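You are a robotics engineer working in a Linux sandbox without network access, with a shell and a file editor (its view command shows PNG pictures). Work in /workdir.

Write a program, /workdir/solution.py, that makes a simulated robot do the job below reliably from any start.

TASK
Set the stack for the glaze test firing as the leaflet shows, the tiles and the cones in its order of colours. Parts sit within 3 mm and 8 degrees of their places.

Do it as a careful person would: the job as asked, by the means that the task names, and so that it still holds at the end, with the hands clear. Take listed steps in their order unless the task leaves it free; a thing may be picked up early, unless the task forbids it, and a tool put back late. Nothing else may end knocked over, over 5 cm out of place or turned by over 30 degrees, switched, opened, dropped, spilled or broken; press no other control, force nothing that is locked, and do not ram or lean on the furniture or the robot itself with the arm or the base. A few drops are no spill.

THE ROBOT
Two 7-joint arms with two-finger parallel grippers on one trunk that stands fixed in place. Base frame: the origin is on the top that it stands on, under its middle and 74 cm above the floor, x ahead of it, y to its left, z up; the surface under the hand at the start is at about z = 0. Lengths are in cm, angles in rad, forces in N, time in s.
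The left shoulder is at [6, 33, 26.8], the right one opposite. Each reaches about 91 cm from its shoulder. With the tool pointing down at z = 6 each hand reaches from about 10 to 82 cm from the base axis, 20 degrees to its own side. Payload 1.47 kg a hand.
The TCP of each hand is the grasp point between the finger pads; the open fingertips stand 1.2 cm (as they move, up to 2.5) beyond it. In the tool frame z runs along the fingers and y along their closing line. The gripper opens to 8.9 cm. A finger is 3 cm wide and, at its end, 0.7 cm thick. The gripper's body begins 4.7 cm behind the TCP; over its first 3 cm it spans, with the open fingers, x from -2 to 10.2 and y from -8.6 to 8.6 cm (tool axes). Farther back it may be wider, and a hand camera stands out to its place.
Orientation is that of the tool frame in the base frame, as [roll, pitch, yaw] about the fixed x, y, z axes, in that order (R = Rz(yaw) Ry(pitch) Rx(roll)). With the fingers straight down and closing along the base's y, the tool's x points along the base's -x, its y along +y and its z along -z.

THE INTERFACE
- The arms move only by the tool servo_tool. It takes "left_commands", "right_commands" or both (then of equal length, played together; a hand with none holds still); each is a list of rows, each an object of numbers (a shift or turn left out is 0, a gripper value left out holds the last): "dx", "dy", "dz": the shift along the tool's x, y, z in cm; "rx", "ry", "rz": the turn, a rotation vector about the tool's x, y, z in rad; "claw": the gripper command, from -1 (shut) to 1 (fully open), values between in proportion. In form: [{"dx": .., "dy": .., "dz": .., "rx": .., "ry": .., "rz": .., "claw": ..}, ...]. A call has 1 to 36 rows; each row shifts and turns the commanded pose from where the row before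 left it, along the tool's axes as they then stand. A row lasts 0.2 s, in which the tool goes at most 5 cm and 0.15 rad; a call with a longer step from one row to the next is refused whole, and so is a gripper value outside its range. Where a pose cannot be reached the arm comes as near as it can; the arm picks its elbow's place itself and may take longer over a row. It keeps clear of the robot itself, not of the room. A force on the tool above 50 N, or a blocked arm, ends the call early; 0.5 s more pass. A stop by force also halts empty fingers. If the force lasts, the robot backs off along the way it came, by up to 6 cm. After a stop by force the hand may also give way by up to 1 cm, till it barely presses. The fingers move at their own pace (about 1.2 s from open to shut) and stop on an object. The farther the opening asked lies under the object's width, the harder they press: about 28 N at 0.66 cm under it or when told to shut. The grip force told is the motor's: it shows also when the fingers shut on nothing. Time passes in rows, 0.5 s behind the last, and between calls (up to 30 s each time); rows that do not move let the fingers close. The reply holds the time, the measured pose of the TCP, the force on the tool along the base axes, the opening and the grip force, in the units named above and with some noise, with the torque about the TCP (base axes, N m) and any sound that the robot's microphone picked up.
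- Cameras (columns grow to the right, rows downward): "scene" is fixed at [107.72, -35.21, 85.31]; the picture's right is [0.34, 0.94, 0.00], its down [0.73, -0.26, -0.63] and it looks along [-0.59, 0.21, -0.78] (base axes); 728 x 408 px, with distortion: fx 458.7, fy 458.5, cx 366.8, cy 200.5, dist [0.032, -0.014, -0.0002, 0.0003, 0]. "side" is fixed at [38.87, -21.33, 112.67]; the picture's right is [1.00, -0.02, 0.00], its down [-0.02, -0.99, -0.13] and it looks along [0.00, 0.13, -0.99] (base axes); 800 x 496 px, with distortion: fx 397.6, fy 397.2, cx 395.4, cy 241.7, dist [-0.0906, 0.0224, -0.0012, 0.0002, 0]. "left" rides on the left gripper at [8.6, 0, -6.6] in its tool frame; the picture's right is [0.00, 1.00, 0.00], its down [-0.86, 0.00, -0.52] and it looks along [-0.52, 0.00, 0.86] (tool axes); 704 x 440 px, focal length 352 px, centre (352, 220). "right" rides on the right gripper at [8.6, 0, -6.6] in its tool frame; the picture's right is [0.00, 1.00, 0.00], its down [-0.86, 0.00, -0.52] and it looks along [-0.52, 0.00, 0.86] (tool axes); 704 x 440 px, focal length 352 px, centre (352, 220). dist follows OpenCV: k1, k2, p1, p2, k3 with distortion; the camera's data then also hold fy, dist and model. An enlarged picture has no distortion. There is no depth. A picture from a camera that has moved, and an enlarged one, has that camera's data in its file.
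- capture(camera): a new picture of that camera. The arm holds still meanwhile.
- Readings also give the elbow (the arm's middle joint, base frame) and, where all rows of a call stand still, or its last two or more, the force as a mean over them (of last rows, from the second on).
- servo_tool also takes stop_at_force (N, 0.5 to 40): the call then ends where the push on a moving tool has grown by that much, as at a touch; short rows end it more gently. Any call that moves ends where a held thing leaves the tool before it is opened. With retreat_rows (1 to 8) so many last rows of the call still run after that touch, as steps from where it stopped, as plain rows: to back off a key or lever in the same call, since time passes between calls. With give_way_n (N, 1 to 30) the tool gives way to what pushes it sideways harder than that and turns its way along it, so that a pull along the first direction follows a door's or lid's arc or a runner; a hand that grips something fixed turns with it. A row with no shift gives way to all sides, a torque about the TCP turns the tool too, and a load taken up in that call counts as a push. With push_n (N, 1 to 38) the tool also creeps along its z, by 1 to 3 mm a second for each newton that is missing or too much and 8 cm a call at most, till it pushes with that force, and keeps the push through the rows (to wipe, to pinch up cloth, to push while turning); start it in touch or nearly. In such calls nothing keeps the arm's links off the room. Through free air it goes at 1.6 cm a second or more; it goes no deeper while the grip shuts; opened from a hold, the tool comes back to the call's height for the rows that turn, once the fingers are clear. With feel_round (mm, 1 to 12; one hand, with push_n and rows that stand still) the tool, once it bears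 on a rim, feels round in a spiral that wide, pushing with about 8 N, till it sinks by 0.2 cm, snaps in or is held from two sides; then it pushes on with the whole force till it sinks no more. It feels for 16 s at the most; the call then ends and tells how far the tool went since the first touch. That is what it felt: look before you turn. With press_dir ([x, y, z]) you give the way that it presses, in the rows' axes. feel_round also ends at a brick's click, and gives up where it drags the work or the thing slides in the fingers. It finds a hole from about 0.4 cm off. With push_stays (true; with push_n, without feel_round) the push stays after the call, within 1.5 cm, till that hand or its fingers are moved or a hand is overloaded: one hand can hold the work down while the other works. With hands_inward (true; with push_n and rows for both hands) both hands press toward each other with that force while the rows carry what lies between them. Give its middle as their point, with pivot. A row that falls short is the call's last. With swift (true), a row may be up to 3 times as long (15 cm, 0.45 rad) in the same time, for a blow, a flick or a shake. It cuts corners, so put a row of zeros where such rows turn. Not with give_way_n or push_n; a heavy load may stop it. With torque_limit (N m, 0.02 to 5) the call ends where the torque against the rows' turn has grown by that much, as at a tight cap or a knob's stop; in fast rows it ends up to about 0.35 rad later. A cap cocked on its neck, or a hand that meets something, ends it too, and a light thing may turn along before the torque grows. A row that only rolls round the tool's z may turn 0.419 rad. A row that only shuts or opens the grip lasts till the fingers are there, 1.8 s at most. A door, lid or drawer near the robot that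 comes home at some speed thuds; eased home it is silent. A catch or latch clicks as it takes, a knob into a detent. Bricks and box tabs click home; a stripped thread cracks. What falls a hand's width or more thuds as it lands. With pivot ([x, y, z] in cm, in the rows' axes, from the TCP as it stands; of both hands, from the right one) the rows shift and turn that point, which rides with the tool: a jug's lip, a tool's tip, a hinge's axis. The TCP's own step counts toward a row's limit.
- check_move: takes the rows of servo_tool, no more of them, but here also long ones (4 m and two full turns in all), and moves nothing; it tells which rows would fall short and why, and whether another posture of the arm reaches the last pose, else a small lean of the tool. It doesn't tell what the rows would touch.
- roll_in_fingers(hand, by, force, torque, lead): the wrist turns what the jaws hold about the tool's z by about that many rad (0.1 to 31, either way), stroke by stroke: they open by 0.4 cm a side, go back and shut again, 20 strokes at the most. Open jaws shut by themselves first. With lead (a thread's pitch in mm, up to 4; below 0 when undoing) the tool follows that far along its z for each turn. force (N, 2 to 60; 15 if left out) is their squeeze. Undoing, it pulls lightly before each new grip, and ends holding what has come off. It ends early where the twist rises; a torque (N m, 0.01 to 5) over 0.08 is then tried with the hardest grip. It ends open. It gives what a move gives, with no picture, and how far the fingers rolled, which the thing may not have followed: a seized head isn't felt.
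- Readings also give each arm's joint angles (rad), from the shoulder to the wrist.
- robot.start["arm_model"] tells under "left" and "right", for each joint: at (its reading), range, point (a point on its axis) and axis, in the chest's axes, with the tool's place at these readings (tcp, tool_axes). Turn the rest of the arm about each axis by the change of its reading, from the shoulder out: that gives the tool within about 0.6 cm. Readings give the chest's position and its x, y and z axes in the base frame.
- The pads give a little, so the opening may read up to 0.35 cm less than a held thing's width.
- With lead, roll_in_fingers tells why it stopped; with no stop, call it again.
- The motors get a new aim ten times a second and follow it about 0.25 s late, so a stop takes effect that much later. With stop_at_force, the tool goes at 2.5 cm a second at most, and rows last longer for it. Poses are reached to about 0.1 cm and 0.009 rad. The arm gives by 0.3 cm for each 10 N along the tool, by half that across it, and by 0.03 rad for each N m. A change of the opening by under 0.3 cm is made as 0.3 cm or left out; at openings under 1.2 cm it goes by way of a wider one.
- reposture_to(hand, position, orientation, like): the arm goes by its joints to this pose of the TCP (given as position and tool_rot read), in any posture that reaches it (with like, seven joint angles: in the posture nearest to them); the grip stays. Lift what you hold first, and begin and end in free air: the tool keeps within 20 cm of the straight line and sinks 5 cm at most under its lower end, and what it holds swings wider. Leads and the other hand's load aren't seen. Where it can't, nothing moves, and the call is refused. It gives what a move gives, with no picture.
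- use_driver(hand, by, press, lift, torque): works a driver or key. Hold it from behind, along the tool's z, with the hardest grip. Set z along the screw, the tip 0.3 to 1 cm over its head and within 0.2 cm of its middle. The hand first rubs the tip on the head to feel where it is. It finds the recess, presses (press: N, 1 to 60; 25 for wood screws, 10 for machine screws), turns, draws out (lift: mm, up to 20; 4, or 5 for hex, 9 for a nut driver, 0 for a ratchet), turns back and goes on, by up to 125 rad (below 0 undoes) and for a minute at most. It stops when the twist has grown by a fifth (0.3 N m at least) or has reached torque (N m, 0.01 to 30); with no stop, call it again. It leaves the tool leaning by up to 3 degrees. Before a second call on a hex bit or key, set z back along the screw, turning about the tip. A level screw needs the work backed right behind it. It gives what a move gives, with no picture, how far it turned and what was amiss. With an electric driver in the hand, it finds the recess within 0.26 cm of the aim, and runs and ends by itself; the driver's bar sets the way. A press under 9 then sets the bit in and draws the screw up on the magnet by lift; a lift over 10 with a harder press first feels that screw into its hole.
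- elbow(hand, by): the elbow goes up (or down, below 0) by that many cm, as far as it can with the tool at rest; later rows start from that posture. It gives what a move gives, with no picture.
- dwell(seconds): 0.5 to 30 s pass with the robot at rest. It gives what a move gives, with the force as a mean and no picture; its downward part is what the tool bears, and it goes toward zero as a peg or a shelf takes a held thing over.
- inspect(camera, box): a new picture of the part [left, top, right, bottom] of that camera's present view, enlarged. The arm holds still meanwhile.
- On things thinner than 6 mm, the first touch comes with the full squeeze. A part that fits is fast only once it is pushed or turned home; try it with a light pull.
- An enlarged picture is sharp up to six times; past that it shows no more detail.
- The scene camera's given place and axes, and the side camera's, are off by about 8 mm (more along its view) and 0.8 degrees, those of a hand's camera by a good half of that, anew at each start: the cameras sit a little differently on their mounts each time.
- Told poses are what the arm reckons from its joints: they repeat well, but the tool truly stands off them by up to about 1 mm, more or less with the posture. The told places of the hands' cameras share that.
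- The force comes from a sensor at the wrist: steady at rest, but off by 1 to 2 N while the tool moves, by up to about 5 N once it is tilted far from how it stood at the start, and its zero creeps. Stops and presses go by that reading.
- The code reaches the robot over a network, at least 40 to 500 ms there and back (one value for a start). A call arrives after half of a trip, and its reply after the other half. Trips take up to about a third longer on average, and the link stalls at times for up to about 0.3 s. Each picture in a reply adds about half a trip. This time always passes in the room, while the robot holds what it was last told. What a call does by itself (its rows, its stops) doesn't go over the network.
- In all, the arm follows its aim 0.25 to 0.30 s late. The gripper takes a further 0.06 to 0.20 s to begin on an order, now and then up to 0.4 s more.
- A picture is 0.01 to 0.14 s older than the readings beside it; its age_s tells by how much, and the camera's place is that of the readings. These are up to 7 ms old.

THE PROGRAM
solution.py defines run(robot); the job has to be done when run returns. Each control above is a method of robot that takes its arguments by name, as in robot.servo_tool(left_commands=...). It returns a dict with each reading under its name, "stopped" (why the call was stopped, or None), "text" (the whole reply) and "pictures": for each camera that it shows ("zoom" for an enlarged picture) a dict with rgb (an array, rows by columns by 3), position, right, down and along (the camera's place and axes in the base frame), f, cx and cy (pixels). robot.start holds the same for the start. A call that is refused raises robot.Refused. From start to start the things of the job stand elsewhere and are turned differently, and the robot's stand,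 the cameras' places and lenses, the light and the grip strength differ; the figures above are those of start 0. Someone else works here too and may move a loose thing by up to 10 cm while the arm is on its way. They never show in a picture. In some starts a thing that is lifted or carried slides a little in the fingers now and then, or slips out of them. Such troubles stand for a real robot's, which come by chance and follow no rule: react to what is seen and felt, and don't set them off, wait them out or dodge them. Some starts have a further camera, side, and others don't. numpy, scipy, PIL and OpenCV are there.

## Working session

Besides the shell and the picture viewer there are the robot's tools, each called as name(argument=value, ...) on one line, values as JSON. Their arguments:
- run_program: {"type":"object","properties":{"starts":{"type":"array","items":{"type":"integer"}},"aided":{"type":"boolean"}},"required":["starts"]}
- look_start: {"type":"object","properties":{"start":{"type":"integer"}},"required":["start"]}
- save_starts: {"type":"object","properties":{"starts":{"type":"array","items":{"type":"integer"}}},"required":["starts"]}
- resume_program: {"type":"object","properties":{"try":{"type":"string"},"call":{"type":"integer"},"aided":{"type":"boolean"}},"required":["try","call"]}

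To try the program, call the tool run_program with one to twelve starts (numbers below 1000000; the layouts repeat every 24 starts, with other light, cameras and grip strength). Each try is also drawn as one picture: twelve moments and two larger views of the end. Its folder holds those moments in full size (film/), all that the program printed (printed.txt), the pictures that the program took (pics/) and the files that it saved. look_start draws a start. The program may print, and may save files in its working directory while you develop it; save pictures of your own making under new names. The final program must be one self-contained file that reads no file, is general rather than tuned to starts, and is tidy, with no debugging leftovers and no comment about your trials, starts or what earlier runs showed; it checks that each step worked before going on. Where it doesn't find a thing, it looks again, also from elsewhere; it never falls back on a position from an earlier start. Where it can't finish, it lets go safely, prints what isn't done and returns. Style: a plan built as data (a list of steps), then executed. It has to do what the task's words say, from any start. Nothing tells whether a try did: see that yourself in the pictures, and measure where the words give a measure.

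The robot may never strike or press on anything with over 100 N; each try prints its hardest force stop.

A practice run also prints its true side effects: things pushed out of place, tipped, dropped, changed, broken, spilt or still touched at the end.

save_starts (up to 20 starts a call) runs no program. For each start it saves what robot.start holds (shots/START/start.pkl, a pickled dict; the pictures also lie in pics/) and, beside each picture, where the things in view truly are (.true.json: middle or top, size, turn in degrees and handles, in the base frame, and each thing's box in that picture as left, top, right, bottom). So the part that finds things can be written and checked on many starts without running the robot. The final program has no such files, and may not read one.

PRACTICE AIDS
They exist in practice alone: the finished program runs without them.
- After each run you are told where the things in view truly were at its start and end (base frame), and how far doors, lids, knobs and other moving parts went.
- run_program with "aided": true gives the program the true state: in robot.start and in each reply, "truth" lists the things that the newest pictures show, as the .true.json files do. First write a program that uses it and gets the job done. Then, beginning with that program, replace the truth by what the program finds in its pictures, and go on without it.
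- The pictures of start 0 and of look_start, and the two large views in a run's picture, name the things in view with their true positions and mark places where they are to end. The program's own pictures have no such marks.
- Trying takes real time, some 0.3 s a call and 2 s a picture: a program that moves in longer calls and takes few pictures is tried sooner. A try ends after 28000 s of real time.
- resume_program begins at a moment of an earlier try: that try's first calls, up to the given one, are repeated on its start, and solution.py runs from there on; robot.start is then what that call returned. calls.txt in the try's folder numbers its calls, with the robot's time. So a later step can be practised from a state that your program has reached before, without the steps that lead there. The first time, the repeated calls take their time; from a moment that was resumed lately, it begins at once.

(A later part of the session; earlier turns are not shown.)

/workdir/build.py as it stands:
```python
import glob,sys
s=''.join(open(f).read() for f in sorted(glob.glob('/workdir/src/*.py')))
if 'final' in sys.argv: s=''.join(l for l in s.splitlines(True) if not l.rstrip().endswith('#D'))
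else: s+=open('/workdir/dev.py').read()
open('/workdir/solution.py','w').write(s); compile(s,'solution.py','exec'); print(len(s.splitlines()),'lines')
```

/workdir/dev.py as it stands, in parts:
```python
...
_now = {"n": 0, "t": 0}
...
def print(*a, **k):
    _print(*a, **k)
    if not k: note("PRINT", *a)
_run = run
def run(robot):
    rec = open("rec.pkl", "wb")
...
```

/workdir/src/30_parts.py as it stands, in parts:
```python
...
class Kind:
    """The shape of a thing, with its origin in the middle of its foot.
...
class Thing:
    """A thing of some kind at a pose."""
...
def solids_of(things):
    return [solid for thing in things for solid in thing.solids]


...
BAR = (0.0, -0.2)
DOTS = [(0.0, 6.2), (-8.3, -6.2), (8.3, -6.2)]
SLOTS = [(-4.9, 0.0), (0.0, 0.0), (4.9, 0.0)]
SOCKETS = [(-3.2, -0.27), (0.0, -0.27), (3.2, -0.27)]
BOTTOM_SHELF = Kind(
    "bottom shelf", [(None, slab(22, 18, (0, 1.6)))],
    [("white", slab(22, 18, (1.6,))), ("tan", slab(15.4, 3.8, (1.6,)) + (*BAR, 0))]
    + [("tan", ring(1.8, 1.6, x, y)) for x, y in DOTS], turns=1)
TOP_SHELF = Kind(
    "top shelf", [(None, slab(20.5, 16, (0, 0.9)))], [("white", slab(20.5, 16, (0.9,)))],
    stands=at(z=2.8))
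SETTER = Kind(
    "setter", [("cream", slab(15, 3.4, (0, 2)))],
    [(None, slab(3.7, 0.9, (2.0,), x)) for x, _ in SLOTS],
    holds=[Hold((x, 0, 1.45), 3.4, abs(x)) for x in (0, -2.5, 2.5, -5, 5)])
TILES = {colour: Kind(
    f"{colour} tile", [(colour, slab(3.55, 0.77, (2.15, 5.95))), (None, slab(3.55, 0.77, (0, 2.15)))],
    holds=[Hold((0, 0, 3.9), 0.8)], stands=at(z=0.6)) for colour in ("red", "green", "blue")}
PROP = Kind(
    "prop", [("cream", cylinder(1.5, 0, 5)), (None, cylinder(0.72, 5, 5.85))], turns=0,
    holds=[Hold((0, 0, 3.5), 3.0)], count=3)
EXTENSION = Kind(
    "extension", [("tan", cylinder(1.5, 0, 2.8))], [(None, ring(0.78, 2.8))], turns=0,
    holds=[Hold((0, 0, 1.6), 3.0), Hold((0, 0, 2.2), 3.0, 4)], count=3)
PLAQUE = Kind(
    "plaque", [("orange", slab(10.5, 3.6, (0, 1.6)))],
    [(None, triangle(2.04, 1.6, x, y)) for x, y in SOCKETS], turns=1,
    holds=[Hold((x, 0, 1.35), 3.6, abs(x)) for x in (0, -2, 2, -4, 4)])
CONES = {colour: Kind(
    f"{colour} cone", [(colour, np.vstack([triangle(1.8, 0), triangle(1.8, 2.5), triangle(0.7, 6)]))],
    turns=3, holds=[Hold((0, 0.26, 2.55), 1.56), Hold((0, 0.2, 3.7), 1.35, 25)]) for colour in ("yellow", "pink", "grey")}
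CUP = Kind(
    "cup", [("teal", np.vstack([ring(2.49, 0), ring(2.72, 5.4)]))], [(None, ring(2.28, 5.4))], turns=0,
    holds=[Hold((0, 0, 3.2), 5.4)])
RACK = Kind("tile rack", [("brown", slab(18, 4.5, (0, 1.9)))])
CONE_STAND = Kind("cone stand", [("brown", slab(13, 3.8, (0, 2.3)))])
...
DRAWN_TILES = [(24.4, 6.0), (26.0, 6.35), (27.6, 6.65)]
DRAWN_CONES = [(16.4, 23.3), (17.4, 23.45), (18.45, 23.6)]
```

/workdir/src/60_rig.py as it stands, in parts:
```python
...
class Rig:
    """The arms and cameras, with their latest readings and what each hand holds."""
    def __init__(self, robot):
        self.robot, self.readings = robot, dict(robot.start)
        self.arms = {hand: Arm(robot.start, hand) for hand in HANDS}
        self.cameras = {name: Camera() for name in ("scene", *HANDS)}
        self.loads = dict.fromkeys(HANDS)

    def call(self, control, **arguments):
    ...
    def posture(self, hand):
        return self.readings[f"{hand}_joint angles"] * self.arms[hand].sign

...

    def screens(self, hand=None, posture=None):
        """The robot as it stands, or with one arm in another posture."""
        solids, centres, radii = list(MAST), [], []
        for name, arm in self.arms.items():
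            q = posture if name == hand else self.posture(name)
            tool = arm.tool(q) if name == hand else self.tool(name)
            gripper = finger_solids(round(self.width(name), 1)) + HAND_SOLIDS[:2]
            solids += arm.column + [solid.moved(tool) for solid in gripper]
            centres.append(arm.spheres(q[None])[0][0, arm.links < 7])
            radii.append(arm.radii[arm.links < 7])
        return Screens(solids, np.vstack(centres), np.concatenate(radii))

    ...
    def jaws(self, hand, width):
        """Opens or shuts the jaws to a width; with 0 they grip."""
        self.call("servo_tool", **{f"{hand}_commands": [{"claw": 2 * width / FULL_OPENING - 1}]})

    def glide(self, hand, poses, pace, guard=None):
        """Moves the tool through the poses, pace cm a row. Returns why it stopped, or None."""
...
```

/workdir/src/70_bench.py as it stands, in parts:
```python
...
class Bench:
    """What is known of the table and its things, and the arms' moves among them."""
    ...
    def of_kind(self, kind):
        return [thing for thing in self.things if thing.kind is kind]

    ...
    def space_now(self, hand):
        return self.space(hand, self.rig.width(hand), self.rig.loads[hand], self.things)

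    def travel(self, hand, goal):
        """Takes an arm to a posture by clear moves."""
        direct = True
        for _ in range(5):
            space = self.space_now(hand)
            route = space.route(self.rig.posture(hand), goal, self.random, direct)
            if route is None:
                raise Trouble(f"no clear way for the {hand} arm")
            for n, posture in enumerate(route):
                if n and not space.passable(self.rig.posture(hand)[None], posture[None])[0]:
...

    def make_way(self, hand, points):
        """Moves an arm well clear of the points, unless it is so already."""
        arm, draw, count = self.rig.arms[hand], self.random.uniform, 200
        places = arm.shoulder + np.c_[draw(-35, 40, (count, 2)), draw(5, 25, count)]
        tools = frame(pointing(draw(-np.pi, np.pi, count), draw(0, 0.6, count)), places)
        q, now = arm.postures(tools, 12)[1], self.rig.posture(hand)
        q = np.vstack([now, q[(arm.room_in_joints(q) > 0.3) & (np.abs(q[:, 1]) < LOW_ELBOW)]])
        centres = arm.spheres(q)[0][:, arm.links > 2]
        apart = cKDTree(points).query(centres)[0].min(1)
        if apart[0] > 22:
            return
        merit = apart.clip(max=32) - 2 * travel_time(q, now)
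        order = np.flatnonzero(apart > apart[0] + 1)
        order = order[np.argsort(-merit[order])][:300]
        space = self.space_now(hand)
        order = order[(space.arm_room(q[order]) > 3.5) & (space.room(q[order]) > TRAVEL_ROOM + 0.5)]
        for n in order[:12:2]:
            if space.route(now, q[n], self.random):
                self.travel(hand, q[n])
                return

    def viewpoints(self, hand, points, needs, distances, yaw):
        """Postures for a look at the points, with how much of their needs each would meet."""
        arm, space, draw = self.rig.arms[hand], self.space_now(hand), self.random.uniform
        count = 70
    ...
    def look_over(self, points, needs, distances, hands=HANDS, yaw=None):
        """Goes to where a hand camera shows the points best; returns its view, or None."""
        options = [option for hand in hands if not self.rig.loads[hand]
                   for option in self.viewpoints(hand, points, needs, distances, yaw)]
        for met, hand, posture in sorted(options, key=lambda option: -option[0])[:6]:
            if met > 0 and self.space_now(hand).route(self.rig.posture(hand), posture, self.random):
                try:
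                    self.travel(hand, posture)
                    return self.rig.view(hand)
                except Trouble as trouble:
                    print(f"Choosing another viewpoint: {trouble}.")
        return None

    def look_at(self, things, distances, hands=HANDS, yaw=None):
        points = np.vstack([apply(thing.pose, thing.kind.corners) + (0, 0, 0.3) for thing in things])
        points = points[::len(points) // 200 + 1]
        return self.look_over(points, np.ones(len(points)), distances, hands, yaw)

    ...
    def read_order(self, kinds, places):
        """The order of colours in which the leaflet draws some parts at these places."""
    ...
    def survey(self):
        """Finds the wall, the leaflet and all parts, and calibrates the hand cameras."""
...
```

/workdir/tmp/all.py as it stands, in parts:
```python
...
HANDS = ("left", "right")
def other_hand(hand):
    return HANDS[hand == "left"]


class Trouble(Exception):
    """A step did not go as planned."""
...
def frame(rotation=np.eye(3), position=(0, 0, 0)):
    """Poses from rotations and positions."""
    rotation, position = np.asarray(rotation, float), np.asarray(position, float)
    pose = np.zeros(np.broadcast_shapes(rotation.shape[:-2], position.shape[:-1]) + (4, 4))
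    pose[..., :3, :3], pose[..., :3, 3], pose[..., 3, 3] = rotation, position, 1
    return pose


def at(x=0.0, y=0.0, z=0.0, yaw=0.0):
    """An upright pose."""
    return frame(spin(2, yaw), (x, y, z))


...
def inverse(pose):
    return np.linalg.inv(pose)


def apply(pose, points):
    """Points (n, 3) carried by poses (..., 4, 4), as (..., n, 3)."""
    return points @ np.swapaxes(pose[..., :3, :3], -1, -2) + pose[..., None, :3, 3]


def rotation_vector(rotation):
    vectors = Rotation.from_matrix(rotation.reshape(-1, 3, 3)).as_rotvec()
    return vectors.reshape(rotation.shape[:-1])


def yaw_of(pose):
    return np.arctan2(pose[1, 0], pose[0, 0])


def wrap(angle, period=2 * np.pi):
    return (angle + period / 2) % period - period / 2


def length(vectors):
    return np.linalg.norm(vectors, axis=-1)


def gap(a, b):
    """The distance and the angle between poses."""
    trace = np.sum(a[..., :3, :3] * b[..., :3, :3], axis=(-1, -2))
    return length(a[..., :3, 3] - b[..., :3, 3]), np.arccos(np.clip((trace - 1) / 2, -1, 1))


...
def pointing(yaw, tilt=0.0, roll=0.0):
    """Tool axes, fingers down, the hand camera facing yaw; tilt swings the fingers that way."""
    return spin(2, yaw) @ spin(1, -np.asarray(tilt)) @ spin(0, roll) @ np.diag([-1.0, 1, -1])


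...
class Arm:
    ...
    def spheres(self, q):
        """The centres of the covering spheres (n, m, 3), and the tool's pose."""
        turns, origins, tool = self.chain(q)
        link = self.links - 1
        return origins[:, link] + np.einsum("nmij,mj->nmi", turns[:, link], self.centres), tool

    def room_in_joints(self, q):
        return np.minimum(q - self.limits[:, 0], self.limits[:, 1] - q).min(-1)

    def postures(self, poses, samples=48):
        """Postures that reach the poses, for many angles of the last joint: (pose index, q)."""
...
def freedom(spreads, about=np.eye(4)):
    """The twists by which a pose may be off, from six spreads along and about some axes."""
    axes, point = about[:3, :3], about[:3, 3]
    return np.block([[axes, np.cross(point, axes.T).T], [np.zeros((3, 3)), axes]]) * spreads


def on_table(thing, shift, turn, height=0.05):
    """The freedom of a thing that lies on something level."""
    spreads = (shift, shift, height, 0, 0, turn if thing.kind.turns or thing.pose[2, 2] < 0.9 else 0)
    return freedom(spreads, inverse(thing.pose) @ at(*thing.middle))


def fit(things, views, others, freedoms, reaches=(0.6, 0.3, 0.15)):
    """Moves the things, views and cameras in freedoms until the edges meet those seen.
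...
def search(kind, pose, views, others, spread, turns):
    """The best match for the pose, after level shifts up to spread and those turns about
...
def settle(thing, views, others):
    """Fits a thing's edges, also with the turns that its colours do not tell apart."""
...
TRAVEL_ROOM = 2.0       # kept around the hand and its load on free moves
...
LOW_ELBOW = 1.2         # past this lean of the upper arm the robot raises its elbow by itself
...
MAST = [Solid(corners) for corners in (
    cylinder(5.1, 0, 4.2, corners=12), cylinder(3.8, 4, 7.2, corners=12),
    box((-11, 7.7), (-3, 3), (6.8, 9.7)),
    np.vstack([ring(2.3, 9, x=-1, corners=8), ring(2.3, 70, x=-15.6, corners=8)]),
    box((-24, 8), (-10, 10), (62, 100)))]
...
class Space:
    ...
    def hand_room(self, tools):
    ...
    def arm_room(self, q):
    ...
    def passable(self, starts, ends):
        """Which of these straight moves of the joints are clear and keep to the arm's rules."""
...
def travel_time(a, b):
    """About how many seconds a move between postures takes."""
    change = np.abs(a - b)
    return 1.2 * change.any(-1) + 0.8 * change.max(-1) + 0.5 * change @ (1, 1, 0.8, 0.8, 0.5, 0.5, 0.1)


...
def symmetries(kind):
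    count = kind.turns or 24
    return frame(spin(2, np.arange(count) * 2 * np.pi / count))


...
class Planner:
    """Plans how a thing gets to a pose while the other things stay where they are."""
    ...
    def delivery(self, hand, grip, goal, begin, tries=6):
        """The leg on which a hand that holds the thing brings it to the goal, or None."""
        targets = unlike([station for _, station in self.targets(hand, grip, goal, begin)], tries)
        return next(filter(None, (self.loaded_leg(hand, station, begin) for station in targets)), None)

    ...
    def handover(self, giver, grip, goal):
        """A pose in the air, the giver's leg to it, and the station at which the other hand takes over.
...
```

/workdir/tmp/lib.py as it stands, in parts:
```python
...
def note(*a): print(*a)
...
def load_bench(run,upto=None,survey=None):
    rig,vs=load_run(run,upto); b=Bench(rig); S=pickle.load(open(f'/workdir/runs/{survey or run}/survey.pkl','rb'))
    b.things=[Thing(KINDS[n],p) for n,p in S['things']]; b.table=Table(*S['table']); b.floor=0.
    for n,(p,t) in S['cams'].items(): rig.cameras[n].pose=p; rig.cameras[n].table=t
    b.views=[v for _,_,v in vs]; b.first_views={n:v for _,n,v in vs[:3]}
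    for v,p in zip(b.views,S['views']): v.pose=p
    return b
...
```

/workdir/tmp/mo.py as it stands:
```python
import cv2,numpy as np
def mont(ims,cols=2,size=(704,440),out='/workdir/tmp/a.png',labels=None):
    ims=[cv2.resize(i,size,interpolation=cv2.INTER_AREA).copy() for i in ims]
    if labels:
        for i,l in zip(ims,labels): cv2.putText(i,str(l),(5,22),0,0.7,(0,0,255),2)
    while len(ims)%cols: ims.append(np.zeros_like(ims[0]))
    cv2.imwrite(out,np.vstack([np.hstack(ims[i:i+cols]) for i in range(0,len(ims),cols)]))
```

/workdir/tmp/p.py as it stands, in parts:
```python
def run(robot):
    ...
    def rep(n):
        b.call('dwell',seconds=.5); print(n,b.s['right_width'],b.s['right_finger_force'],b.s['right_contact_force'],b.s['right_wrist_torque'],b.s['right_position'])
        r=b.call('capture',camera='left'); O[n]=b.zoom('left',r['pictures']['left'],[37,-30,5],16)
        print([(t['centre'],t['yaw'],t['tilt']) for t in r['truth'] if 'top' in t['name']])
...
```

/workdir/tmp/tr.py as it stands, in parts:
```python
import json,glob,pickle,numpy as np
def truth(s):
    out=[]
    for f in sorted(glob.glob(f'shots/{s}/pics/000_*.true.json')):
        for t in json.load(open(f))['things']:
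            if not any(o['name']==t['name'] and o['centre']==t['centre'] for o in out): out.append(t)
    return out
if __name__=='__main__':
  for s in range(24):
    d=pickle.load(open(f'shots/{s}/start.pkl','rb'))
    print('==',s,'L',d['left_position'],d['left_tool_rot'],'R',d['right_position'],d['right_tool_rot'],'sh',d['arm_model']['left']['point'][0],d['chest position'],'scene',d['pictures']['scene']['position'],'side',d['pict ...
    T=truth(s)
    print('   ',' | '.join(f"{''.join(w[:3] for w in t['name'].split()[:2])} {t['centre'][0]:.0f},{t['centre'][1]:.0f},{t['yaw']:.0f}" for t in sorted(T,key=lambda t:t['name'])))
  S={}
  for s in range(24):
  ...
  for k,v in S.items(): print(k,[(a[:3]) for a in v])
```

```bash
cd /workdir && python - <<'EOF'
def sub(path, old, new, count=1):
    s=open(path).read()
    assert s.count(old)>=1, (path, old)
    open(path,'w').write(s.replace(old,new,count))
sub('src/60_rig.py','''    def screens(self, hand=None, posture=None):
        """The robot as it stands, or with one arm in another posture."""
        solids, centres, radii = list(MAST), [], []
''','''    def carried(self, hands=HANDS):
        """What these hands hold, in the base frame."""
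        return [Thing(self.loads[hand].kind, self.tool(hand) @ self.loads[hand].pose)
                for hand in hands if self.loads[hand]]

    def screens(self, hand=None, posture=None, loaded=True):
        """The robot as it stands, or with one arm in another posture."""
        solids, centres, radii = MAST + solids_of(self.carried() if loaded else []), [], []
''')
sub('src/60_rig.py','''        self.loads = dict.fromkeys(HANDS)
''','''        self.loads = dict.fromkeys(HANDS)       # things with their poses in the tool's axes
''')
sub('src/70_bench.py','''        return self.space(hand, self.rig.width(hand), self.rig.loads[hand], self.things)

    def travel(self, hand, goal):
        """Takes an arm to a posture by clear moves."""
        direct = True
        for _ in range(5):
            space = self.space_now(hand)
            route = space.route(self.rig.posture(hand), goal, self.random, direct)
            if route is None:
                raise Trouble(f"no clear way for the {hand} arm")
''','''        things = self.things + self.rig.carried([other_hand(hand)])
        return self.space(hand, self.rig.width(hand), self.rig.loads[hand], things)

    def travel(self, hand, route):
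        """Takes an arm to the last posture of a route, by other clear moves where these are not."""
        direct = True
        for attempt in range(5):
            space, path = self.space_now(hand), np.array([self.rig.posture(hand), *route])
            if attempt or not space.passable(path[:-1], path[1:]).all():
                route = space.route(path[0], path[-1], self.random, direct)
            if route is None:
                raise Trouble(f"no clear way for the {hand} arm")
''')
sub('src/70_bench.py','''            if space.route(now, q[n], self.random):
                self.travel(hand, q[n])
                return
''','''            route = space.route(now, q[n], self.random)
            if route:
                self.travel(hand, route)
                return

    def clear_for(self, hand, path):
        """Has the other arm make way for an arm that will pass through these postures."""
        arm = self.rig.arms[hand]
        centres, tools = arm.spheres(np.vstack([np.linspace(a, b, 8) for a, b in itertools.pairwise(path)]))
        points = [centres[:, arm.links > 2].reshape(-1, 3)]
        if self.rig.loads[hand]:
            load = self.rig.loads[hand]
            points.append(apply(tools @ load.pose, load.kind.corners[:8]).reshape(-1, 3))
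        self.make_way(other_hand(hand), np.vstack(points))

    def go(self, leg):
        """Takes a hand along a leg, to the outer end of its station."""
        self.clear_for(leg.hand, [self.rig.posture(leg.hand), *leg.route, leg.station.posture,
                                  leg.station.empty_posture])
        self.travel(leg.hand, leg.route)
''')
sub('src/70_bench.py','''            if met > 0 and self.space_now(hand).route(self.rig.posture(hand), posture, self.random):
                try:
                    self.travel(hand, posture)
''','''            route = met > 0 and self.space_now(hand).route(self.rig.posture(hand), posture, self.random)
            if route:
                try:
                    self.travel(hand, route)
''')
EOF
cat > src/80_handler.py <<'EOF'
# ------------------------------------------------------------- picking up and setting down

TOUCH = 4.0             # N; a guarded move ends at this force
HOVER = 0.5             # the last look is taken this far above where a part first touches
SEEN_SPREAD = (0.5, 0.1, 0.08)      # how far a thing may be off as seen: shift, turn, height
GRIP_SPREAD = (0.2, 0.08, 0.12, 0.005, 0.03, 0.01)
SLID_SPREAD = (0.8, 0.1, 0.8, 0.01, 0.2, 0.02)


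class Place(namedtuple("Place", "base offset")):
    """Where a part is to stand: in the axes of the thing under it, or else on the table."""

    @property
    def pose(self):
        return self.base.pose @ self.offset if self.base else self.offset


class Lost(Trouble):
    """A thing is not where it was thought to be."""

    def __init__(self, thing, message):
        super().__init__(f"the {thing.kind.name} {message}")
        self.thing = thing


def aligned(kind, pose, like):
    """The pose, turned by that symmetry of the kind which brings it nearest to another pose."""
    poses = pose @ symmetries(kind)
    return poses[gap(poses, like)[1].argmin()]


class Handler:
    """Picks parts up and sets them down, guided by the hand cameras."""

    def __init__(self, bench):
        self.bench, self.rig = bench, bench.rig

    def reach(self, hand, poses, pace=1.5, guard=None, within=0.4):
        """Moves the tool through the poses, and on until it is that near to the last one."""
        for _ in range(3):
            stopped = self.rig.glide(hand, poses, pace, guard)
            if stopped:
                raise Trouble(f"the {hand} hand was stopped: {stopped}")
            distance, angle = gap(self.rig.tool(hand), poses[-1])
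            if distance < within and angle < 0.03:
                return
            poses = poses[-1:]
        if distance > 0.4 or angle > 0.05:
            raise Trouble(f"the {hand} hand falls short")

    def track(self, thing, views):
        """Measures a thing again in views from close by."""
        others = self.bench.others(thing)
        turns = [-0.15, 0, 0.15] if thing.kind.turns in (1, 2) else [0]
        score, found = search(thing.kind, thing.pose, views, others, 1.5, turns)
        support = settle(found, views, others)
        note("  track", thing.kind.name, round(score, 2), round(support.share, 2), support.count, (found.pose - thing.pose)[:3, 3].round(2), off(found))  #D
        if score < 0.2 or support.share < 0.35:
            raise Lost(thing, "is not where it was")
        thing.pose = aligned(thing.kind, found.pose, thing.pose) if thing.kind.turns else found.pose

    def refine(self, thing, views):
        """Fits a thing that is known to within a few millimetres, as far as the views show it."""
        freedoms = {thing: on_table(thing, *SEEN_SPREAD)}
        before = thing.pose  #D
        support = fit([thing], views, self.bench.things, freedoms, (0.5, 0.3, 0.15, 0.15))[thing]
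        note("  refine", thing.kind.name, round(support.share, 2), support.count, (thing.pose - before)[:3, 3].round(2), off(thing))  #D
        return support

    def look(self, hand, eye):
        """Takes a view with a hand's camera, and measures in it what a hand holds."""
        view, load, tool = self.rig.view(eye), self.rig.loads[hand], self.rig.tool(hand)
        view.screens = self.rig.screens(loaded=False)
        fits = []
        for spreads, reaches in ((GRIP_SPREAD, (0.3, 0.15, 0.15)), (SLID_SPREAD, (1.2, 0.8, 0.5, 0.3, 0.15, 0.15))):
            seen = Thing(load.kind, tool @ load.pose)
            freedoms = {seen: freedom(spreads, inverse(load.pose))}
            fits.append((fit([seen], [view], self.bench.things, freedoms, reaches)[seen], seen))
            d = inverse(tool) @ seen.pose @ inverse(load.pose)  #D
            note("  in hand", round(fits[-1][0].share, 2), fits[-1][0].count, d[:3, 3].round(2), rotation_vector(d[:3, :3]).round(3), off(seen))  #D
        support, seen = fits[fits[1][0].share > fits[0][0].share + 0.1]
        load.pose = inverse(tool) @ seen.pose
        view.screens = self.rig.screens()
        return view

    def check_hold(self, hand, grip):
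        width = self.rig.width(hand)
        if not -0.5 < width - grip.width < 0.3:
            raise Trouble(f"the jaws stand {width:.1f} cm apart on the {self.rig.loads[hand].kind.name}")

    def pick(self, thing, leg):
        """Goes to a thing, grips it and lifts it. Returns False if that has to be planned anew."""
        hand, station = leg.hand, leg.station
        planned, views = thing.pose, []
        self.rig.jaws(hand, station.opening)
        self.bench.go(leg)
        for poses in (station.empty[-2:0:-1], station.empty[1:2]):
            views.append(self.rig.view(hand))
            self.track(thing, views[-1:])
            self.refine(thing, views)
            shift = thing.pose @ inverse(planned)
            distance, angle = gap(thing.pose, planned)
            room = self.bench.space_now(hand).hand_room(shift @ station.empty).min()
            if distance > 1.5 or angle > 0.2 or room < 0:
                note("  replan", distance, angle, room)  #D
                return False
            self.reach(hand, shift @ poses, within=0.1)
        self.reach(hand, [shift @ station.empty[0]], 0.3, TOUCH + 2, 0.1)
        miss = (inverse(self.rig.tool(hand)) @ shift @ station.empty[0])[:3, 3]
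        self.rig.jaws(hand, 0)
        self.bench.things.remove(thing)
        thing.pose = at(miss[0], 0, miss[2]) @ inverse(station.grip.tool)
        self.rig.loads[hand] = thing
        note("  gripped", self.rig.width(hand), self.rig.readings[hand + "_finger_force"], miss.round(2), self.rig.readings[hand + "_contact_force"])  #D
        if not station.grip.wedge:
            self.check_hold(hand, station.grip)
        self.reach(hand, shift @ station.loaded[1:], 0.8)
        self.check_hold(hand, station.grip)
        return True

    def eye_for(self, hand, place):
        """The hand whose camera shows what a hand holds; for the shelf, the other one goes to look."""
        if self.rig.loads[hand].kind is not TOP_SHELF:
            return hand
        things = self.rig.carried([hand]) + ([place.base] if place else [])
        if not self.bench.look_at(things, (24, 38), [other_hand(hand)]):
            raise Trouble("the free hand gets no view of the shelf")
        return other_hand(hand)

    def put(self, leg, place):
        """Carries the load along a leg, sets it down at a place and lets go."""
        hand, station = leg.hand, leg.station
        load, views = self.rig.loads[hand], []
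        planned = station.loaded[0] @ load.pose

        def target(height):
            return at(z=height) @ aligned(load.kind, place.pose, planned) @ inverse(load.pose)

        self.bench.go(leg)
        self.check_hold(hand, station.grip)
        eye, hover = self.eye_for(hand, place), SINKS.get(load.kind, 0) + HOVER
        for n in range(4):
            views.append(self.look(hand, eye))
            if place.base:
                self.refine(place.base, views)
            way = [] if n else list(target(0) @ inverse(station.loaded[0]) @ station.loaded[-2:0:-1])
            miss = (target(hover) @ load.pose - self.rig.tool(hand) @ load.pose)[:2, 3]
            note("  hover", n, miss.round(3))  #D
            self.reach(hand, way + [target(hover)], within=0.04)
            if n and length(miss) < 0.1:
                break
        if eye != hand:
            self.bench.clear_for(hand, [station.posture, station.empty_posture])
        stopped = self.rig.glide(hand, [target(-0.3)], 0.1, TOUCH)
        high = (self.rig.tool(hand) @ load.pose - place.pose)[2, 3]
        note("  down", round(high, 2), bool(stopped), self.rig.readings[hand + "_contact_force"])  #D
        if high > 0.35:
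            self.reach(hand, [target(hover + 1)])
            raise Trouble(f"the {load.kind.name} does not go down")
        self.let_go(hand, station.opening)
        load.pose = at(*load.pose[:2, 3], place.pose[2, 3], yaw_of(load.pose)) if load.kind.turns else at(*load.pose[:2, 3], place.pose[2, 3])
        shift = self.rig.tool(hand) @ inverse(station.empty[0])
        self.reach(hand, shift @ station.empty[1:], 1.0)

    def let_go(self, hand, opening):
        load = self.rig.loads[hand]
        load.pose = self.rig.tool(hand) @ load.pose
        self.rig.loads[hand] = None
        self.bench.things.append(load)
        self.rig.jaws(hand, opening)

    def hand_over(self, leg, station):
        """Brings the shelf to where the other hand takes it at its station. Returns that hand."""
        giver, taker = leg.hand, other_hand(leg.hand)
        shelf = self.rig.loads[giver]
        self.bench.go(leg)
        self.reach(giver, leg.station.loaded[-2::-1])
        self.look(giver, self.eye_for(giver, None))
        planned = station.loaded[0] @ inverse(station.grip.tool)
        pose = aligned(TOP_SHELF, self.rig.tool(giver) @ shelf.pose, planned)
        shift = pose @ inverse(planned)
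        self.rig.jaws(taker, station.opening + 1)
        self.bench.travel(taker, [station.empty_posture])
        self.reach(taker, shift @ station.empty[-2:0:-1])
        self.reach(taker, [shift @ station.empty[0]], 0.4, TOUCH + 2, 0.1)
        self.rig.jaws(taker, 0)
        note("  both", self.rig.width(taker), self.rig.readings[taker + "_contact_force"])  #D
        if abs(self.rig.width(taker) - station.grip.width) > 0.4:
            self.rig.jaws(taker, station.opening + 1)
            self.reach(taker, shift @ station.empty[1:])
            raise Trouble("the other hand did not get hold of the shelf")
        shelf.pose = inverse(self.rig.tool(taker)) @ pose
        self.rig.loads[giver], self.rig.loads[taker] = None, shelf
        self.rig.jaws(giver, station.opening + 1)
        self.reach(giver, self.rig.tool(giver) @ inverse(leg.station.empty[0]) @ leg.station.empty[1:])
        return taker


EOF
cat > src/99_run.py <<'EOF'
# ------------------------------------------------------------------------------- the job

# A part, the step whose part it stands on, and its pose in that part's axes.
Step = namedtuple("Step", "name kind base offset")


def make_plan(tiles, cones):
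    """The leaflet's steps, with the tiles and cones in its order of colours."""
    return [
        Step("setter", SETTER, "bottom shelf", at(*BAR, 1.6)),
        *(Step(kind.name, kind, "setter", at(*slot, 0.6)) for kind, slot in zip(tiles, SLOTS)),
        *(Step(f"prop {n}", PROP, "bottom shelf", at(*dot, 1.6)) for n, dot in enumerate(DOTS, 1)),
        *(Step(f"extension {n}", EXTENSION, f"prop {n}", at(z=5.0)) for n in (1, 2, 3)),
        Step("top shelf", TOP_SHELF, "bottom shelf", at(z=9.4)),
        Step("plaque", PLAQUE, "top shelf", at(-2.0, -3.6, 0.9)),
        *(Step(kind.name, kind, "plaque", at(*socket, 0.5)) for kind, socket in zip(cones, SOCKETS)),
        Step("cup", CUP, "top shelf", at(2.0, 3.0, 0.9)),
    ]


class Job:
    """Works through the plan."""

    def __init__(self, bench):
        self.bench, self.rig, self.handler = bench, bench.rig, Handler(bench)
        self.parts = {"bottom shelf": bench.of_kind(BOTTOM_SHELF)[0]}

    def deliver(self, hand, grip, place):
        """Sets what a hand holds down at a place."""
        thing = self.rig.loads[hand]
        for _ in range(4):
            planner = Planner(self.bench, thing)
            leg = planner.delivery(hand, grip, place.pose, self.rig.posture(hand))
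            if leg:
                note(" put", hand, round(leg.station.cost), len(leg.route))  #D
                self.handler.put(leg, place)
                return hand
            if thing.kind is not TOP_SHELF:
                break
            pose, leg, station = planner.handover(hand, grip, place.pose)
            note(" handover", pose[:3, 3])  #D
            hand, grip = self.handler.hand_over(leg, station), station.grip
        raise Trouble(f"no way to set the {thing.kind.name} down")

    def do(self, step):
        base = self.parts[step.base]
        place = Place(base, step.offset)
        loose = [thing for thing in self.bench.of_kind(step.kind) if thing not in self.parts.values()]
        thing = self.parts[step.name] = min(loose, key=lambda thing: length(thing.middle - base.middle))
        for _ in range(6):
            goal = place.pose
            transfer = Planner(self.bench, thing).transfer(goal)
            if not transfer:
                raise Trouble(f"no way to reach the {step.name}")
            note("STEP", step.name, transfer.leg.hand, round(transfer.leg.station.cost), "direct" if transfer.goal is goal else transfer.goal[:3, 3])  #D
            if not self.handler.pick(thing, transfer.leg):
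                continue
            grip = transfer.leg.station.grip._replace(askew=0)
            hand = self.deliver(transfer.leg.hand, grip, place if transfer.goal is goal else Place(None, transfer.goal))
            view = self.rig.view(hand) if thing.kind is not TOP_SHELF else self.bench.look_at([thing, base], (24, 36))
            self.handler.refine(thing, [view])
            if transfer.goal is goal:
                self.handler.refine(base, [view])
                thing.pose = aligned(thing.kind, thing.pose, place.pose)
                note("DONE", step.name, (inverse(place.pose) @ thing.pose)[:3, 3].round(2), np.degrees(gap(place.pose, thing.pose)[1]).round(1))  #D
                return


def run(robot):
    bench = Bench(Rig(robot))
    bench.survey()
    plan = make_plan(bench.read_order(TILES, DRAWN_TILES), bench.read_order(CONES, DRAWN_CONES))
    dump(bench)  #D
    job = Job(bench)
    for step in plan:
        job.do(step)
EOF
python - <<'EOF'
def sub(path, old, new, count=1):
    s=open(path).read()
    assert s.count(old)>=1, (path, old)
    open(path,'w').write(s.replace(old,new,count))
sub('/workdir/src/30_parts.py','''RACK = Kind(''','''# How deep a part sinks into or onto the one that takes it.
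SINKS = {EXTENSION: 0.85, **dict.fromkeys(TILES.values(), 1.4), **dict.fromkeys(CONES.values(), 1.1)}
RACK = Kind(''')
sub('/workdir/dev.py','''_run = run
''','''_NAMES = {'marked bottom shelf': BOTTOM_SHELF, 'spigot prop': PROP, 'prop extension': EXTENSION, 'slotted tile setter': SETTER, 'thin top shelf': TOP_SHELF, 'cone plaque': PLAQUE, 'trial cup': CUP}
_NAMES.update({f'{c} trial tile': k for c, k in TILES.items()}); _NAMES.update({f'{c} witness cone': k for c, k in CONES.items()})
def off(thing):
    """estimate minus truth"""
    T = [t for t in _now.get("truth") or [] if _NAMES.get(t["name"]) is thing.kind]
    if not T: return ""
    c = apply(thing.pose, thing.kind.corners); mid = thing.middle
    mids = [mid] if thing.kind.turns != 3 else [mid + (thing.pose @ at(yaw=a))[:3, 1] * 0.26 for a in (0, 2.094, 4.189)]
    t, m = min(((t, m) for t in T for m in mids), key=lambda p: length(p[1] - p[0]["centre"]))
    ya = np.degrees(wrap(yaw_of(thing.pose) - np.radians(t["yaw"]), 2 * np.pi / thing.kind.turns)) if thing.kind.turns else 0
    return f"ERR{(m - t['centre']).round(2)} {ya:.1f}"
def dump(bench, name="survey.pkl"):
    _pickle.dump(dict(things=[(t.kind.name, t.pose) for t in bench.things], table=bench.table and (bench.table.edge, bench.table.low, bench.table.high), cams={n: (c.pose, c.table) for n, c in bench.rig.cameras.items()}, views=[v.pose for v in bench.views]), open(name, "wb"))
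_run = run
''')
EOF
python build.py; python -c "
import sys;sys.path.insert(0,'tmp')
from lib import *
print(json.dumps(truth(0)[:3]))"
```

```text
2101 lines
[{"name": "marked bottom shelf", "centre": [35.4, -5.6, 0.8], "size": [22.0, 18.0, 1.6], "yaw": 92.0, "tilt": 0, "foot_top_z": [0.0, 1.6], "box": [45, 0, 301, 163]}, {"name": "spigot prop", "centre": [5.8, -7.4, 3.0], "size": [3.0, 3.0, 5.9], "yaw": -79.0, "tilt": 0, "foot_top_z": [0.0, 5.9]}, {"name": "prop extension", "centre": [49.5, 15.2, 1.4], "size": [3.0, 3.0, 2.8], "yaw": 164.0, "tilt": 0, "foot_top_z": [0.0, 2.8], "box": [367, 181, 393, 212]}]
```

run_program(starts=[0,1], aided=true)

```text
start 0: the program ran to its end; ended at 102 s after 45 calls; force stops 0; side effects: none; picture: runs/011_start0/film.png
truly, at the start (base frame, cm): marked bottom shelf middle [35.4, -5.6, 0.8], turned 92.0 degrees; spigot prop middle [5.8, -7.4, 3.0], turned -79.0 degrees; prop extension middle [49.5, 15.2, 1.4], turned 164.0 degrees; spigot prop middle [31.4, -24.9, 3.0], turned -48.0 degrees; prop extension middle [9.3, -14.5, 1.4], turned 173.0 degrees; spigot prop middle [3.7, 7.9, 3.0], turned 34.0 degrees; prop extension middle [19.6, 29.1, 1.4], turned 22.0 degrees; slotted tile setter middle [15.6, 8.1, 1.0], turned 13.0 degrees; blue trial tile middle [18.6, 15.3, 3.6], turned -1.0 degrees; green trial tile middle [24.4, 15.3, 3.6], turned -1.0 degrees; red trial tile middle [12.8, 15.4, 3.6], turned -1.0 degrees; thin top shelf middle [68.7, 9.4, 3.3], turned 0.0 degrees; cone plaque middle [59.2, -11.4, 0.8], turned 86.0 degrees; yellow witness cone middle [84.6, 0.4, 3.0], turned -110.0 degrees; pink witness cone middle [87.5, -5.1, 3.0], turned -107.0 degrees; grey witness cone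 middle [68.7, -17.6, 3.0], turned 33.0 degrees
truly, at the end (base frame, cm): marked bottom shelf middle [35.4, -5.6, 0.8], turned 92.0 degrees; spigot prop middle [5.8, -7.4, 3.0], turned -79.0 degrees; prop extension middle [49.5, 15.2, 1.4], turned 164.0 degrees; spigot prop middle [31.4, -24.9, 3.0], turned -48.0 degrees; prop extension middle [9.3, -14.5, 1.4], turned 173.0 degrees; spigot prop middle [3.7, 7.9, 3.0], turned 34.0 degrees; prop extension middle [19.6, 29.1, 1.4], turned 22.0 degrees; slotted tile setter middle [15.6, 8.1, 1.0], turned 13.0 degrees; blue trial tile middle [18.6, 15.3, 3.6], turned -1.0 degrees; green trial tile middle [24.4, 15.3, 3.6], turned -1.0 degrees; red trial tile middle [12.8, 15.4, 3.6], turned -1.0 degrees; thin top shelf middle [68.7, 9.4, 3.3], turned 0.0 degrees; cone plaque middle [59.2, -11.4, 0.8], turned 86.0 degrees; yellow witness cone middle [84.6, 0.4, 3.0], turned -110.0 degrees; pink witness cone middle [87.5, -5.1, 3.0], turned -107.0 degrees; grey witness cone middle [68.7, -17.6, 3.0], turned 33.0 degrees
:
           ~~~~~~~~~~~~~~~~~^^^^^^^^^^^^^^^^^^^^^
  File "solution.py", line 1877, in pick
    self.bench.go(leg)
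    ~~~~~~~~~~~~~^^^^^
  File "solution.py", line 1403, in go
    self.travel(leg.hand, leg.route)
    ~~~~~~~~~~~^^^^^^^^^^^^^^^^^^^^^
  File "solution.py", line 1352, in travel
    raise Trouble(f"no clear way for the {hand} arm")
<run_path>.Trouble: no clear way for the right arm

sim 102 real 183 cpu 35 calls 45

start 1: the program ran to its end; ended at 104 s after 53 calls; force stops 0; side effects: ks setter is still touched; picture: runs/011_start1/film.png
truly, at the start (base frame, cm): marked bottom shelf middle [33.0, 1.2, 0.8], turned -97.0 degrees; spigot prop middle [15.3, 20.2, 3.0], turned -176.0 degrees; prop extension middle [8.2, 41.0, 1.4], turned 42.0 degrees; spigot prop middle [54.9, 33.6, 3.0], turned -92.0 degrees; prop extension middle [18.8, 3.7, 1.4], turned 166.0 degrees; spigot prop middle [29.1, 17.9, 3.0], turned 103.0 degrees; prop extension middle [22.7, 19.4, 1.4], turned 139.0 degrees; slotted tile setter middle [35.6, 41.4, 1.0], turned 18.0 degrees; blue trial tile middle [44.4, 24.2, 3.6], turned -88.0 degrees; green trial tile middle [44.6, 18.4, 3.6], turned -88.0 degrees; red trial tile middle [44.2, 30.0, 3.6], turned -88.0 degrees; thin top shelf middle [39.2, -28.0, 3.3], turned -91.0 degrees; cone plaque middle [14.2, -17.1, 0.8], turned -138.0 degrees; yellow witness cone middle [37.6, -45.2, 3.0], turned 66.0 degrees; pink witness cone middle [22.6, -23.7, 3.0], turned -78.0 degrees; grey witness cone middle [17.3, -34.5, 3.0], turned 94.0 degrees
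truly, at the end (base frame, cm): marked bottom shelf middle [33.0, 1.2, 0.8], turned -97.0 degrees; spigot prop middle [15.3, 20.2, 3.0], turned -176.0 degrees; prop extension middle [8.2, 41.0, 1.4], turned 42.0 degrees; spigot prop middle [54.9, 33.6, 3.0], turned -92.0 degrees; prop extension middle [18.8, 3.7, 1.4], turned 166.0 degrees; spigot prop middle [29.1, 17.9, 3.0], turned 103.0 degrees; prop extension middle [22.7, 19.4, 1.4], turned 139.0 degrees; slotted tile setter middle [32.9, 1.1, 12.2], turned -98.0 degrees; blue trial tile middle [44.4, 24.2, 3.6], turned -88.0 degrees; green trial tile middle [44.6, 18.4, 3.6], turned -88.0 degrees; red trial tile middle [44.2, 30.0, 3.6], turned -88.0 degrees; thin top shelf middle [39.2, -28.0, 3.3], turned -91.0 degrees; cone plaque middle [14.2, -17.1, 0.8], turned -138.0 degrees; yellow witness cone middle [37.6, -45.2, 3.0], turned 66.0 degrees; pink witness cone middle [22.6, -23.7, 3.0], turned -78.0 degrees; grey witness cone middle [17.3, -34.5, 3.0], turned 94.0 degrees
lace)
    ~~~~~~~~~~~~~~~~^^^^^^^^^^^^
  File "solution.py", line 1924, in put
    views.append(self.look(hand, eye))
                 ~~~~~~~~~^^^^^^^^^^^
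  File "solution.py", line 1862, in look
    support, seen = fits[fits[1][0].share > fits[0][0].share + 0.1]
                    ~~~~^^^^^^^^^^^^^^^^^^^^^^^^^^^^^^^^^^^^^^^^^^^
TypeError: list indices must be integers or slices, not numpy.bool

sim 104 real 204 cpu 34 calls 53
```

```bash
cd /workdir && for s in 0 1; do sed -n '/order/,$p' runs/011_start$s/log.txt | grep -v '^  ' | cut -c1-220; done; tail -8 runs/011_start0/calls.txt | cut -c1-250
```

```text
[44 t84 c33] order {'rgb': 0.0, 'rbg': 0.0, 'grb': 0.0, 'gbr': 0.54, 'brg': 0.0, 'bgr': 0.95}
[44 t84 c33] order {'ypg': 0.91, 'ygp': 0.37, 'pyg': 0.0, 'pgy': 0.0, 'gyp': 0.0, 'gpy': 0.0}
[44 t84 c35] STEP setter right 4 direct
[45 t102 c35] Traceback (most recent call last):
<run_path>.Trouble: no clear way for the right arm

[38 t66 c32] order {'rgb': 0.0, 'rbg': 0.0, 'grb': 0.0, 'gbr': 0.54, 'brg': 0.0, 'bgr': 0.95}
[38 t66 c32] order {'ypg': 0.91, 'ygp': 0.35, 'pyg': 0.0, 'pgy': 0.0, 'gyp': 0.0, 'gpy': 0.0}
[38 t66 c33] STEP setter left 4 direct
[41 t86 c33]   track setter 0.74 0.92 231 [ 0.   -0.03 -0.02] ERR[ 0.11 -0.07 -0.02] -0.3
[41 t86 c33]   refine setter 0.92 231 [-0.   -0.   -0.03] ERR[ 0.1  -0.07 -0.05] -0.3
[45 t90 c33]   track setter 0.63 0.92 231 [-0.01  0.03 -0.  ] ERR[ 0.09 -0.04 -0.05] -0.3
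[45 t90 c33]   refine setter 0.9 462 [ 0.   -0.01 -0.01] ERR[ 0.1  -0.05 -0.06] -0.3
[49 t95 c33]   gripped 3.41 19.4 [0.02 0.05 0.04] [-0.1, -0.1, 0.1]
[50 t99 c33]  put left 4 1
[53 t104 c34]   in hand 0.93 173 [-0.    0.01 -0.02] [-0.  0.  0.] ERR[-0.02 -0.04 -0.08] 0.4
[53 t104 c34]   in hand 0.93 173 [-0.    0.01 -0.02] [-0.001  0.     0.   ] ERR[-0.03 -0.04 -0.08] 0.4
[53 t104 c34] Traceback (most recent call last):
TypeError: list indices must be integers or slices, not numpy.bool

38 73.4 s reposture_to
39 78.3 s reposture_to
40 78.4 s capture
41 81.5 s reposture_to
42 81.5 s capture
43 84.3 s reposture_to
44 84.4 s capture
45 102.3 s servo_tool
```

```bash
cd /workdir && sed -i 's/support, seen = fits\[fits\[1\]\[0\].share > fits\[0\]\[0\].share + 0.1\]/support, seen = fits[int(fits[1][0].share > fits[0][0].share + 0.1)]/' src/80_handler.py && cat > tmp/t30.py <<'EOF'
from lib import *
import lib
b=load_bench('011_start0'); th=b.of_kind(SETTER)[0]; goal=b.of_kind(BOTTOM_SHELF)[0].pose@at(*BAR,1.6)
tr=Planner(b,th).transfer(goal); leg=tr.leg
print(leg.hand,leg.route,leg.station.cost)
for h in HANDS: print(h,b.rig.posture(h),b.rig.tool(h)[:3,3])
b.travel=lambda h,r: print('travel',h,r, b.rig.arms[h].tool(r[-1])[:3,3])
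b.go(leg)
sp=b.space_now('right'); q=np.array([b.rig.posture('right'),*leg.route]); print(sp.arm_room(q),sp.room(q))
sp=b.space_now('left'); q=np.array([b.rig.posture('left')]); print(sp.arm_room(q),sp.room(q))
EOF
python tmp/t30.py
```

```text
right [array([ 0.022,  0.453,  1.274,  2.117, -0.62 ,  1.355, -1.137]), array([-0.127,  1.067,  1.697,  2.277, -1.103,  1.339, -1.237])] 4.352091129226159
left [-1.286  1.117  1.44   0.925 -0.906  2.145 -2.189] [46.46 -3.02 23.04]
right [ 1.096 -1.04  -0.946  2.887 -0.426  0.686 -1.011] [ 34.16 -16.61  19.66]
travel right [array([ 0.022,  0.453,  1.274,  2.117, -0.62 ,  1.355, -1.137]), array([-0.127,  1.067,  1.697,  2.277, -1.103,  1.339, -1.237])] [15.593  8.055 12.393]
[  4.8   -10.403  -9.911] [  2.6   -10.403  -9.911]
[4.8] [2.6]
```

View /workdir/runs/011_start0/film.png

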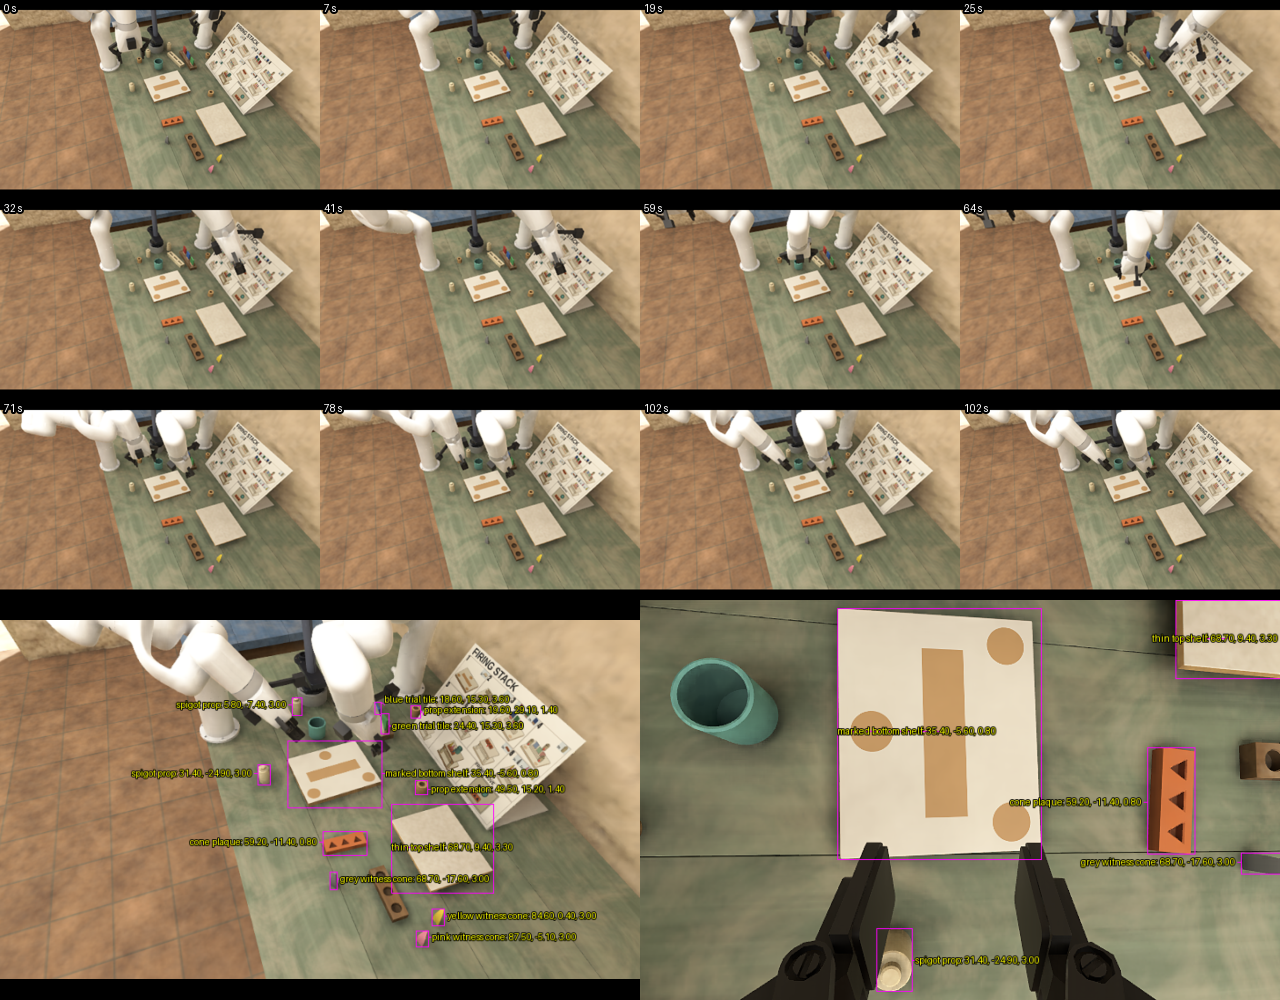

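```bash
cd /workdir && python - <<'EOF'
s=open('src/70_bench.py').read()
a=s.index('    def make_way(self'); b=s.index('    def clear_for(self')
s=s[:a]+'''    def make_way(self, hand, points):
        """Moves an arm well clear of the points, unless it is so already."""
        arm, draw, count = self.rig.arms[hand], self.random.uniform, 500
        now, space, points = self.rig.posture(hand), self.space_now(hand), cKDTree(points)

        def apart(q):
            return points.query(arm.spheres(q)[0][:, arm.links > 2])[0].min(1)

        if apart(now[None]) > 20:
            return
        places = arm.shoulder + np.c_[draw(-30, 70, count), draw(-40, 40, count), draw(-5, 40, count)]
        tools = frame(pointing(draw(-np.pi, np.pi, count), draw(0, 0.8, count)), places)
        q = arm.postures(tools[space.hand_room(tools) > TRAVEL_ROOM + 0.5], 10)[1]
        q = q[(arm.room_in_joints(q) > 0.3) & (np.abs(q[:, 1]) < LOW_ELBOW)]
        q = q[(space.arm_room(q) > 3) & (apart(q) > apart(now[None]) + 2)]
        merit = apart(q).clip(max=26) - 1.5 * travel_time(q, now)
        for posture in q[np.argsort(-merit)][:18:3]:
            route = space.route(now, posture, self.random)
            if route:
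                note("  make way", hand, apart(now[None]).round(), apart(posture[None]).round())  #D
                self.travel(hand, route)
                return

'''+s[b:]
open('src/70_bench.py','w').write(s)
EOF
python tmp/t30.py
```

```text
right [array([ 0.022,  0.453,  1.274,  2.117, -0.62 ,  1.355, -1.137]), array([-0.127,  1.067,  1.697,  2.277, -1.103,  1.339, -1.237])] 4.352091129226159
left [-1.286  1.117  1.44   0.925 -0.906  2.145 -2.189] [46.46 -3.02 23.04]
right [ 1.096 -1.04  -0.946  2.887 -0.426  0.686 -1.011] [ 34.16 -16.61  19.66]
  make way left [2.] [22.]
travel left [array([-0.045,  0.393, -0.429,  1.165, -0.099,  1.792, -0.988])] [52.735  9.579 36.424]
travel right [array([ 0.022,  0.453,  1.274,  2.117, -0.62 ,  1.355, -1.137]), array([-0.127,  1.067,  1.697,  2.277, -1.103,  1.339, -1.237])] [15.593  8.055 12.393]
[  4.8   -10.403  -9.911] [  2.6   -10.403  -9.911]
[4.8] [2.6]
```

```bash
cd /workdir && python build.py
```

```text
2102 lines
```

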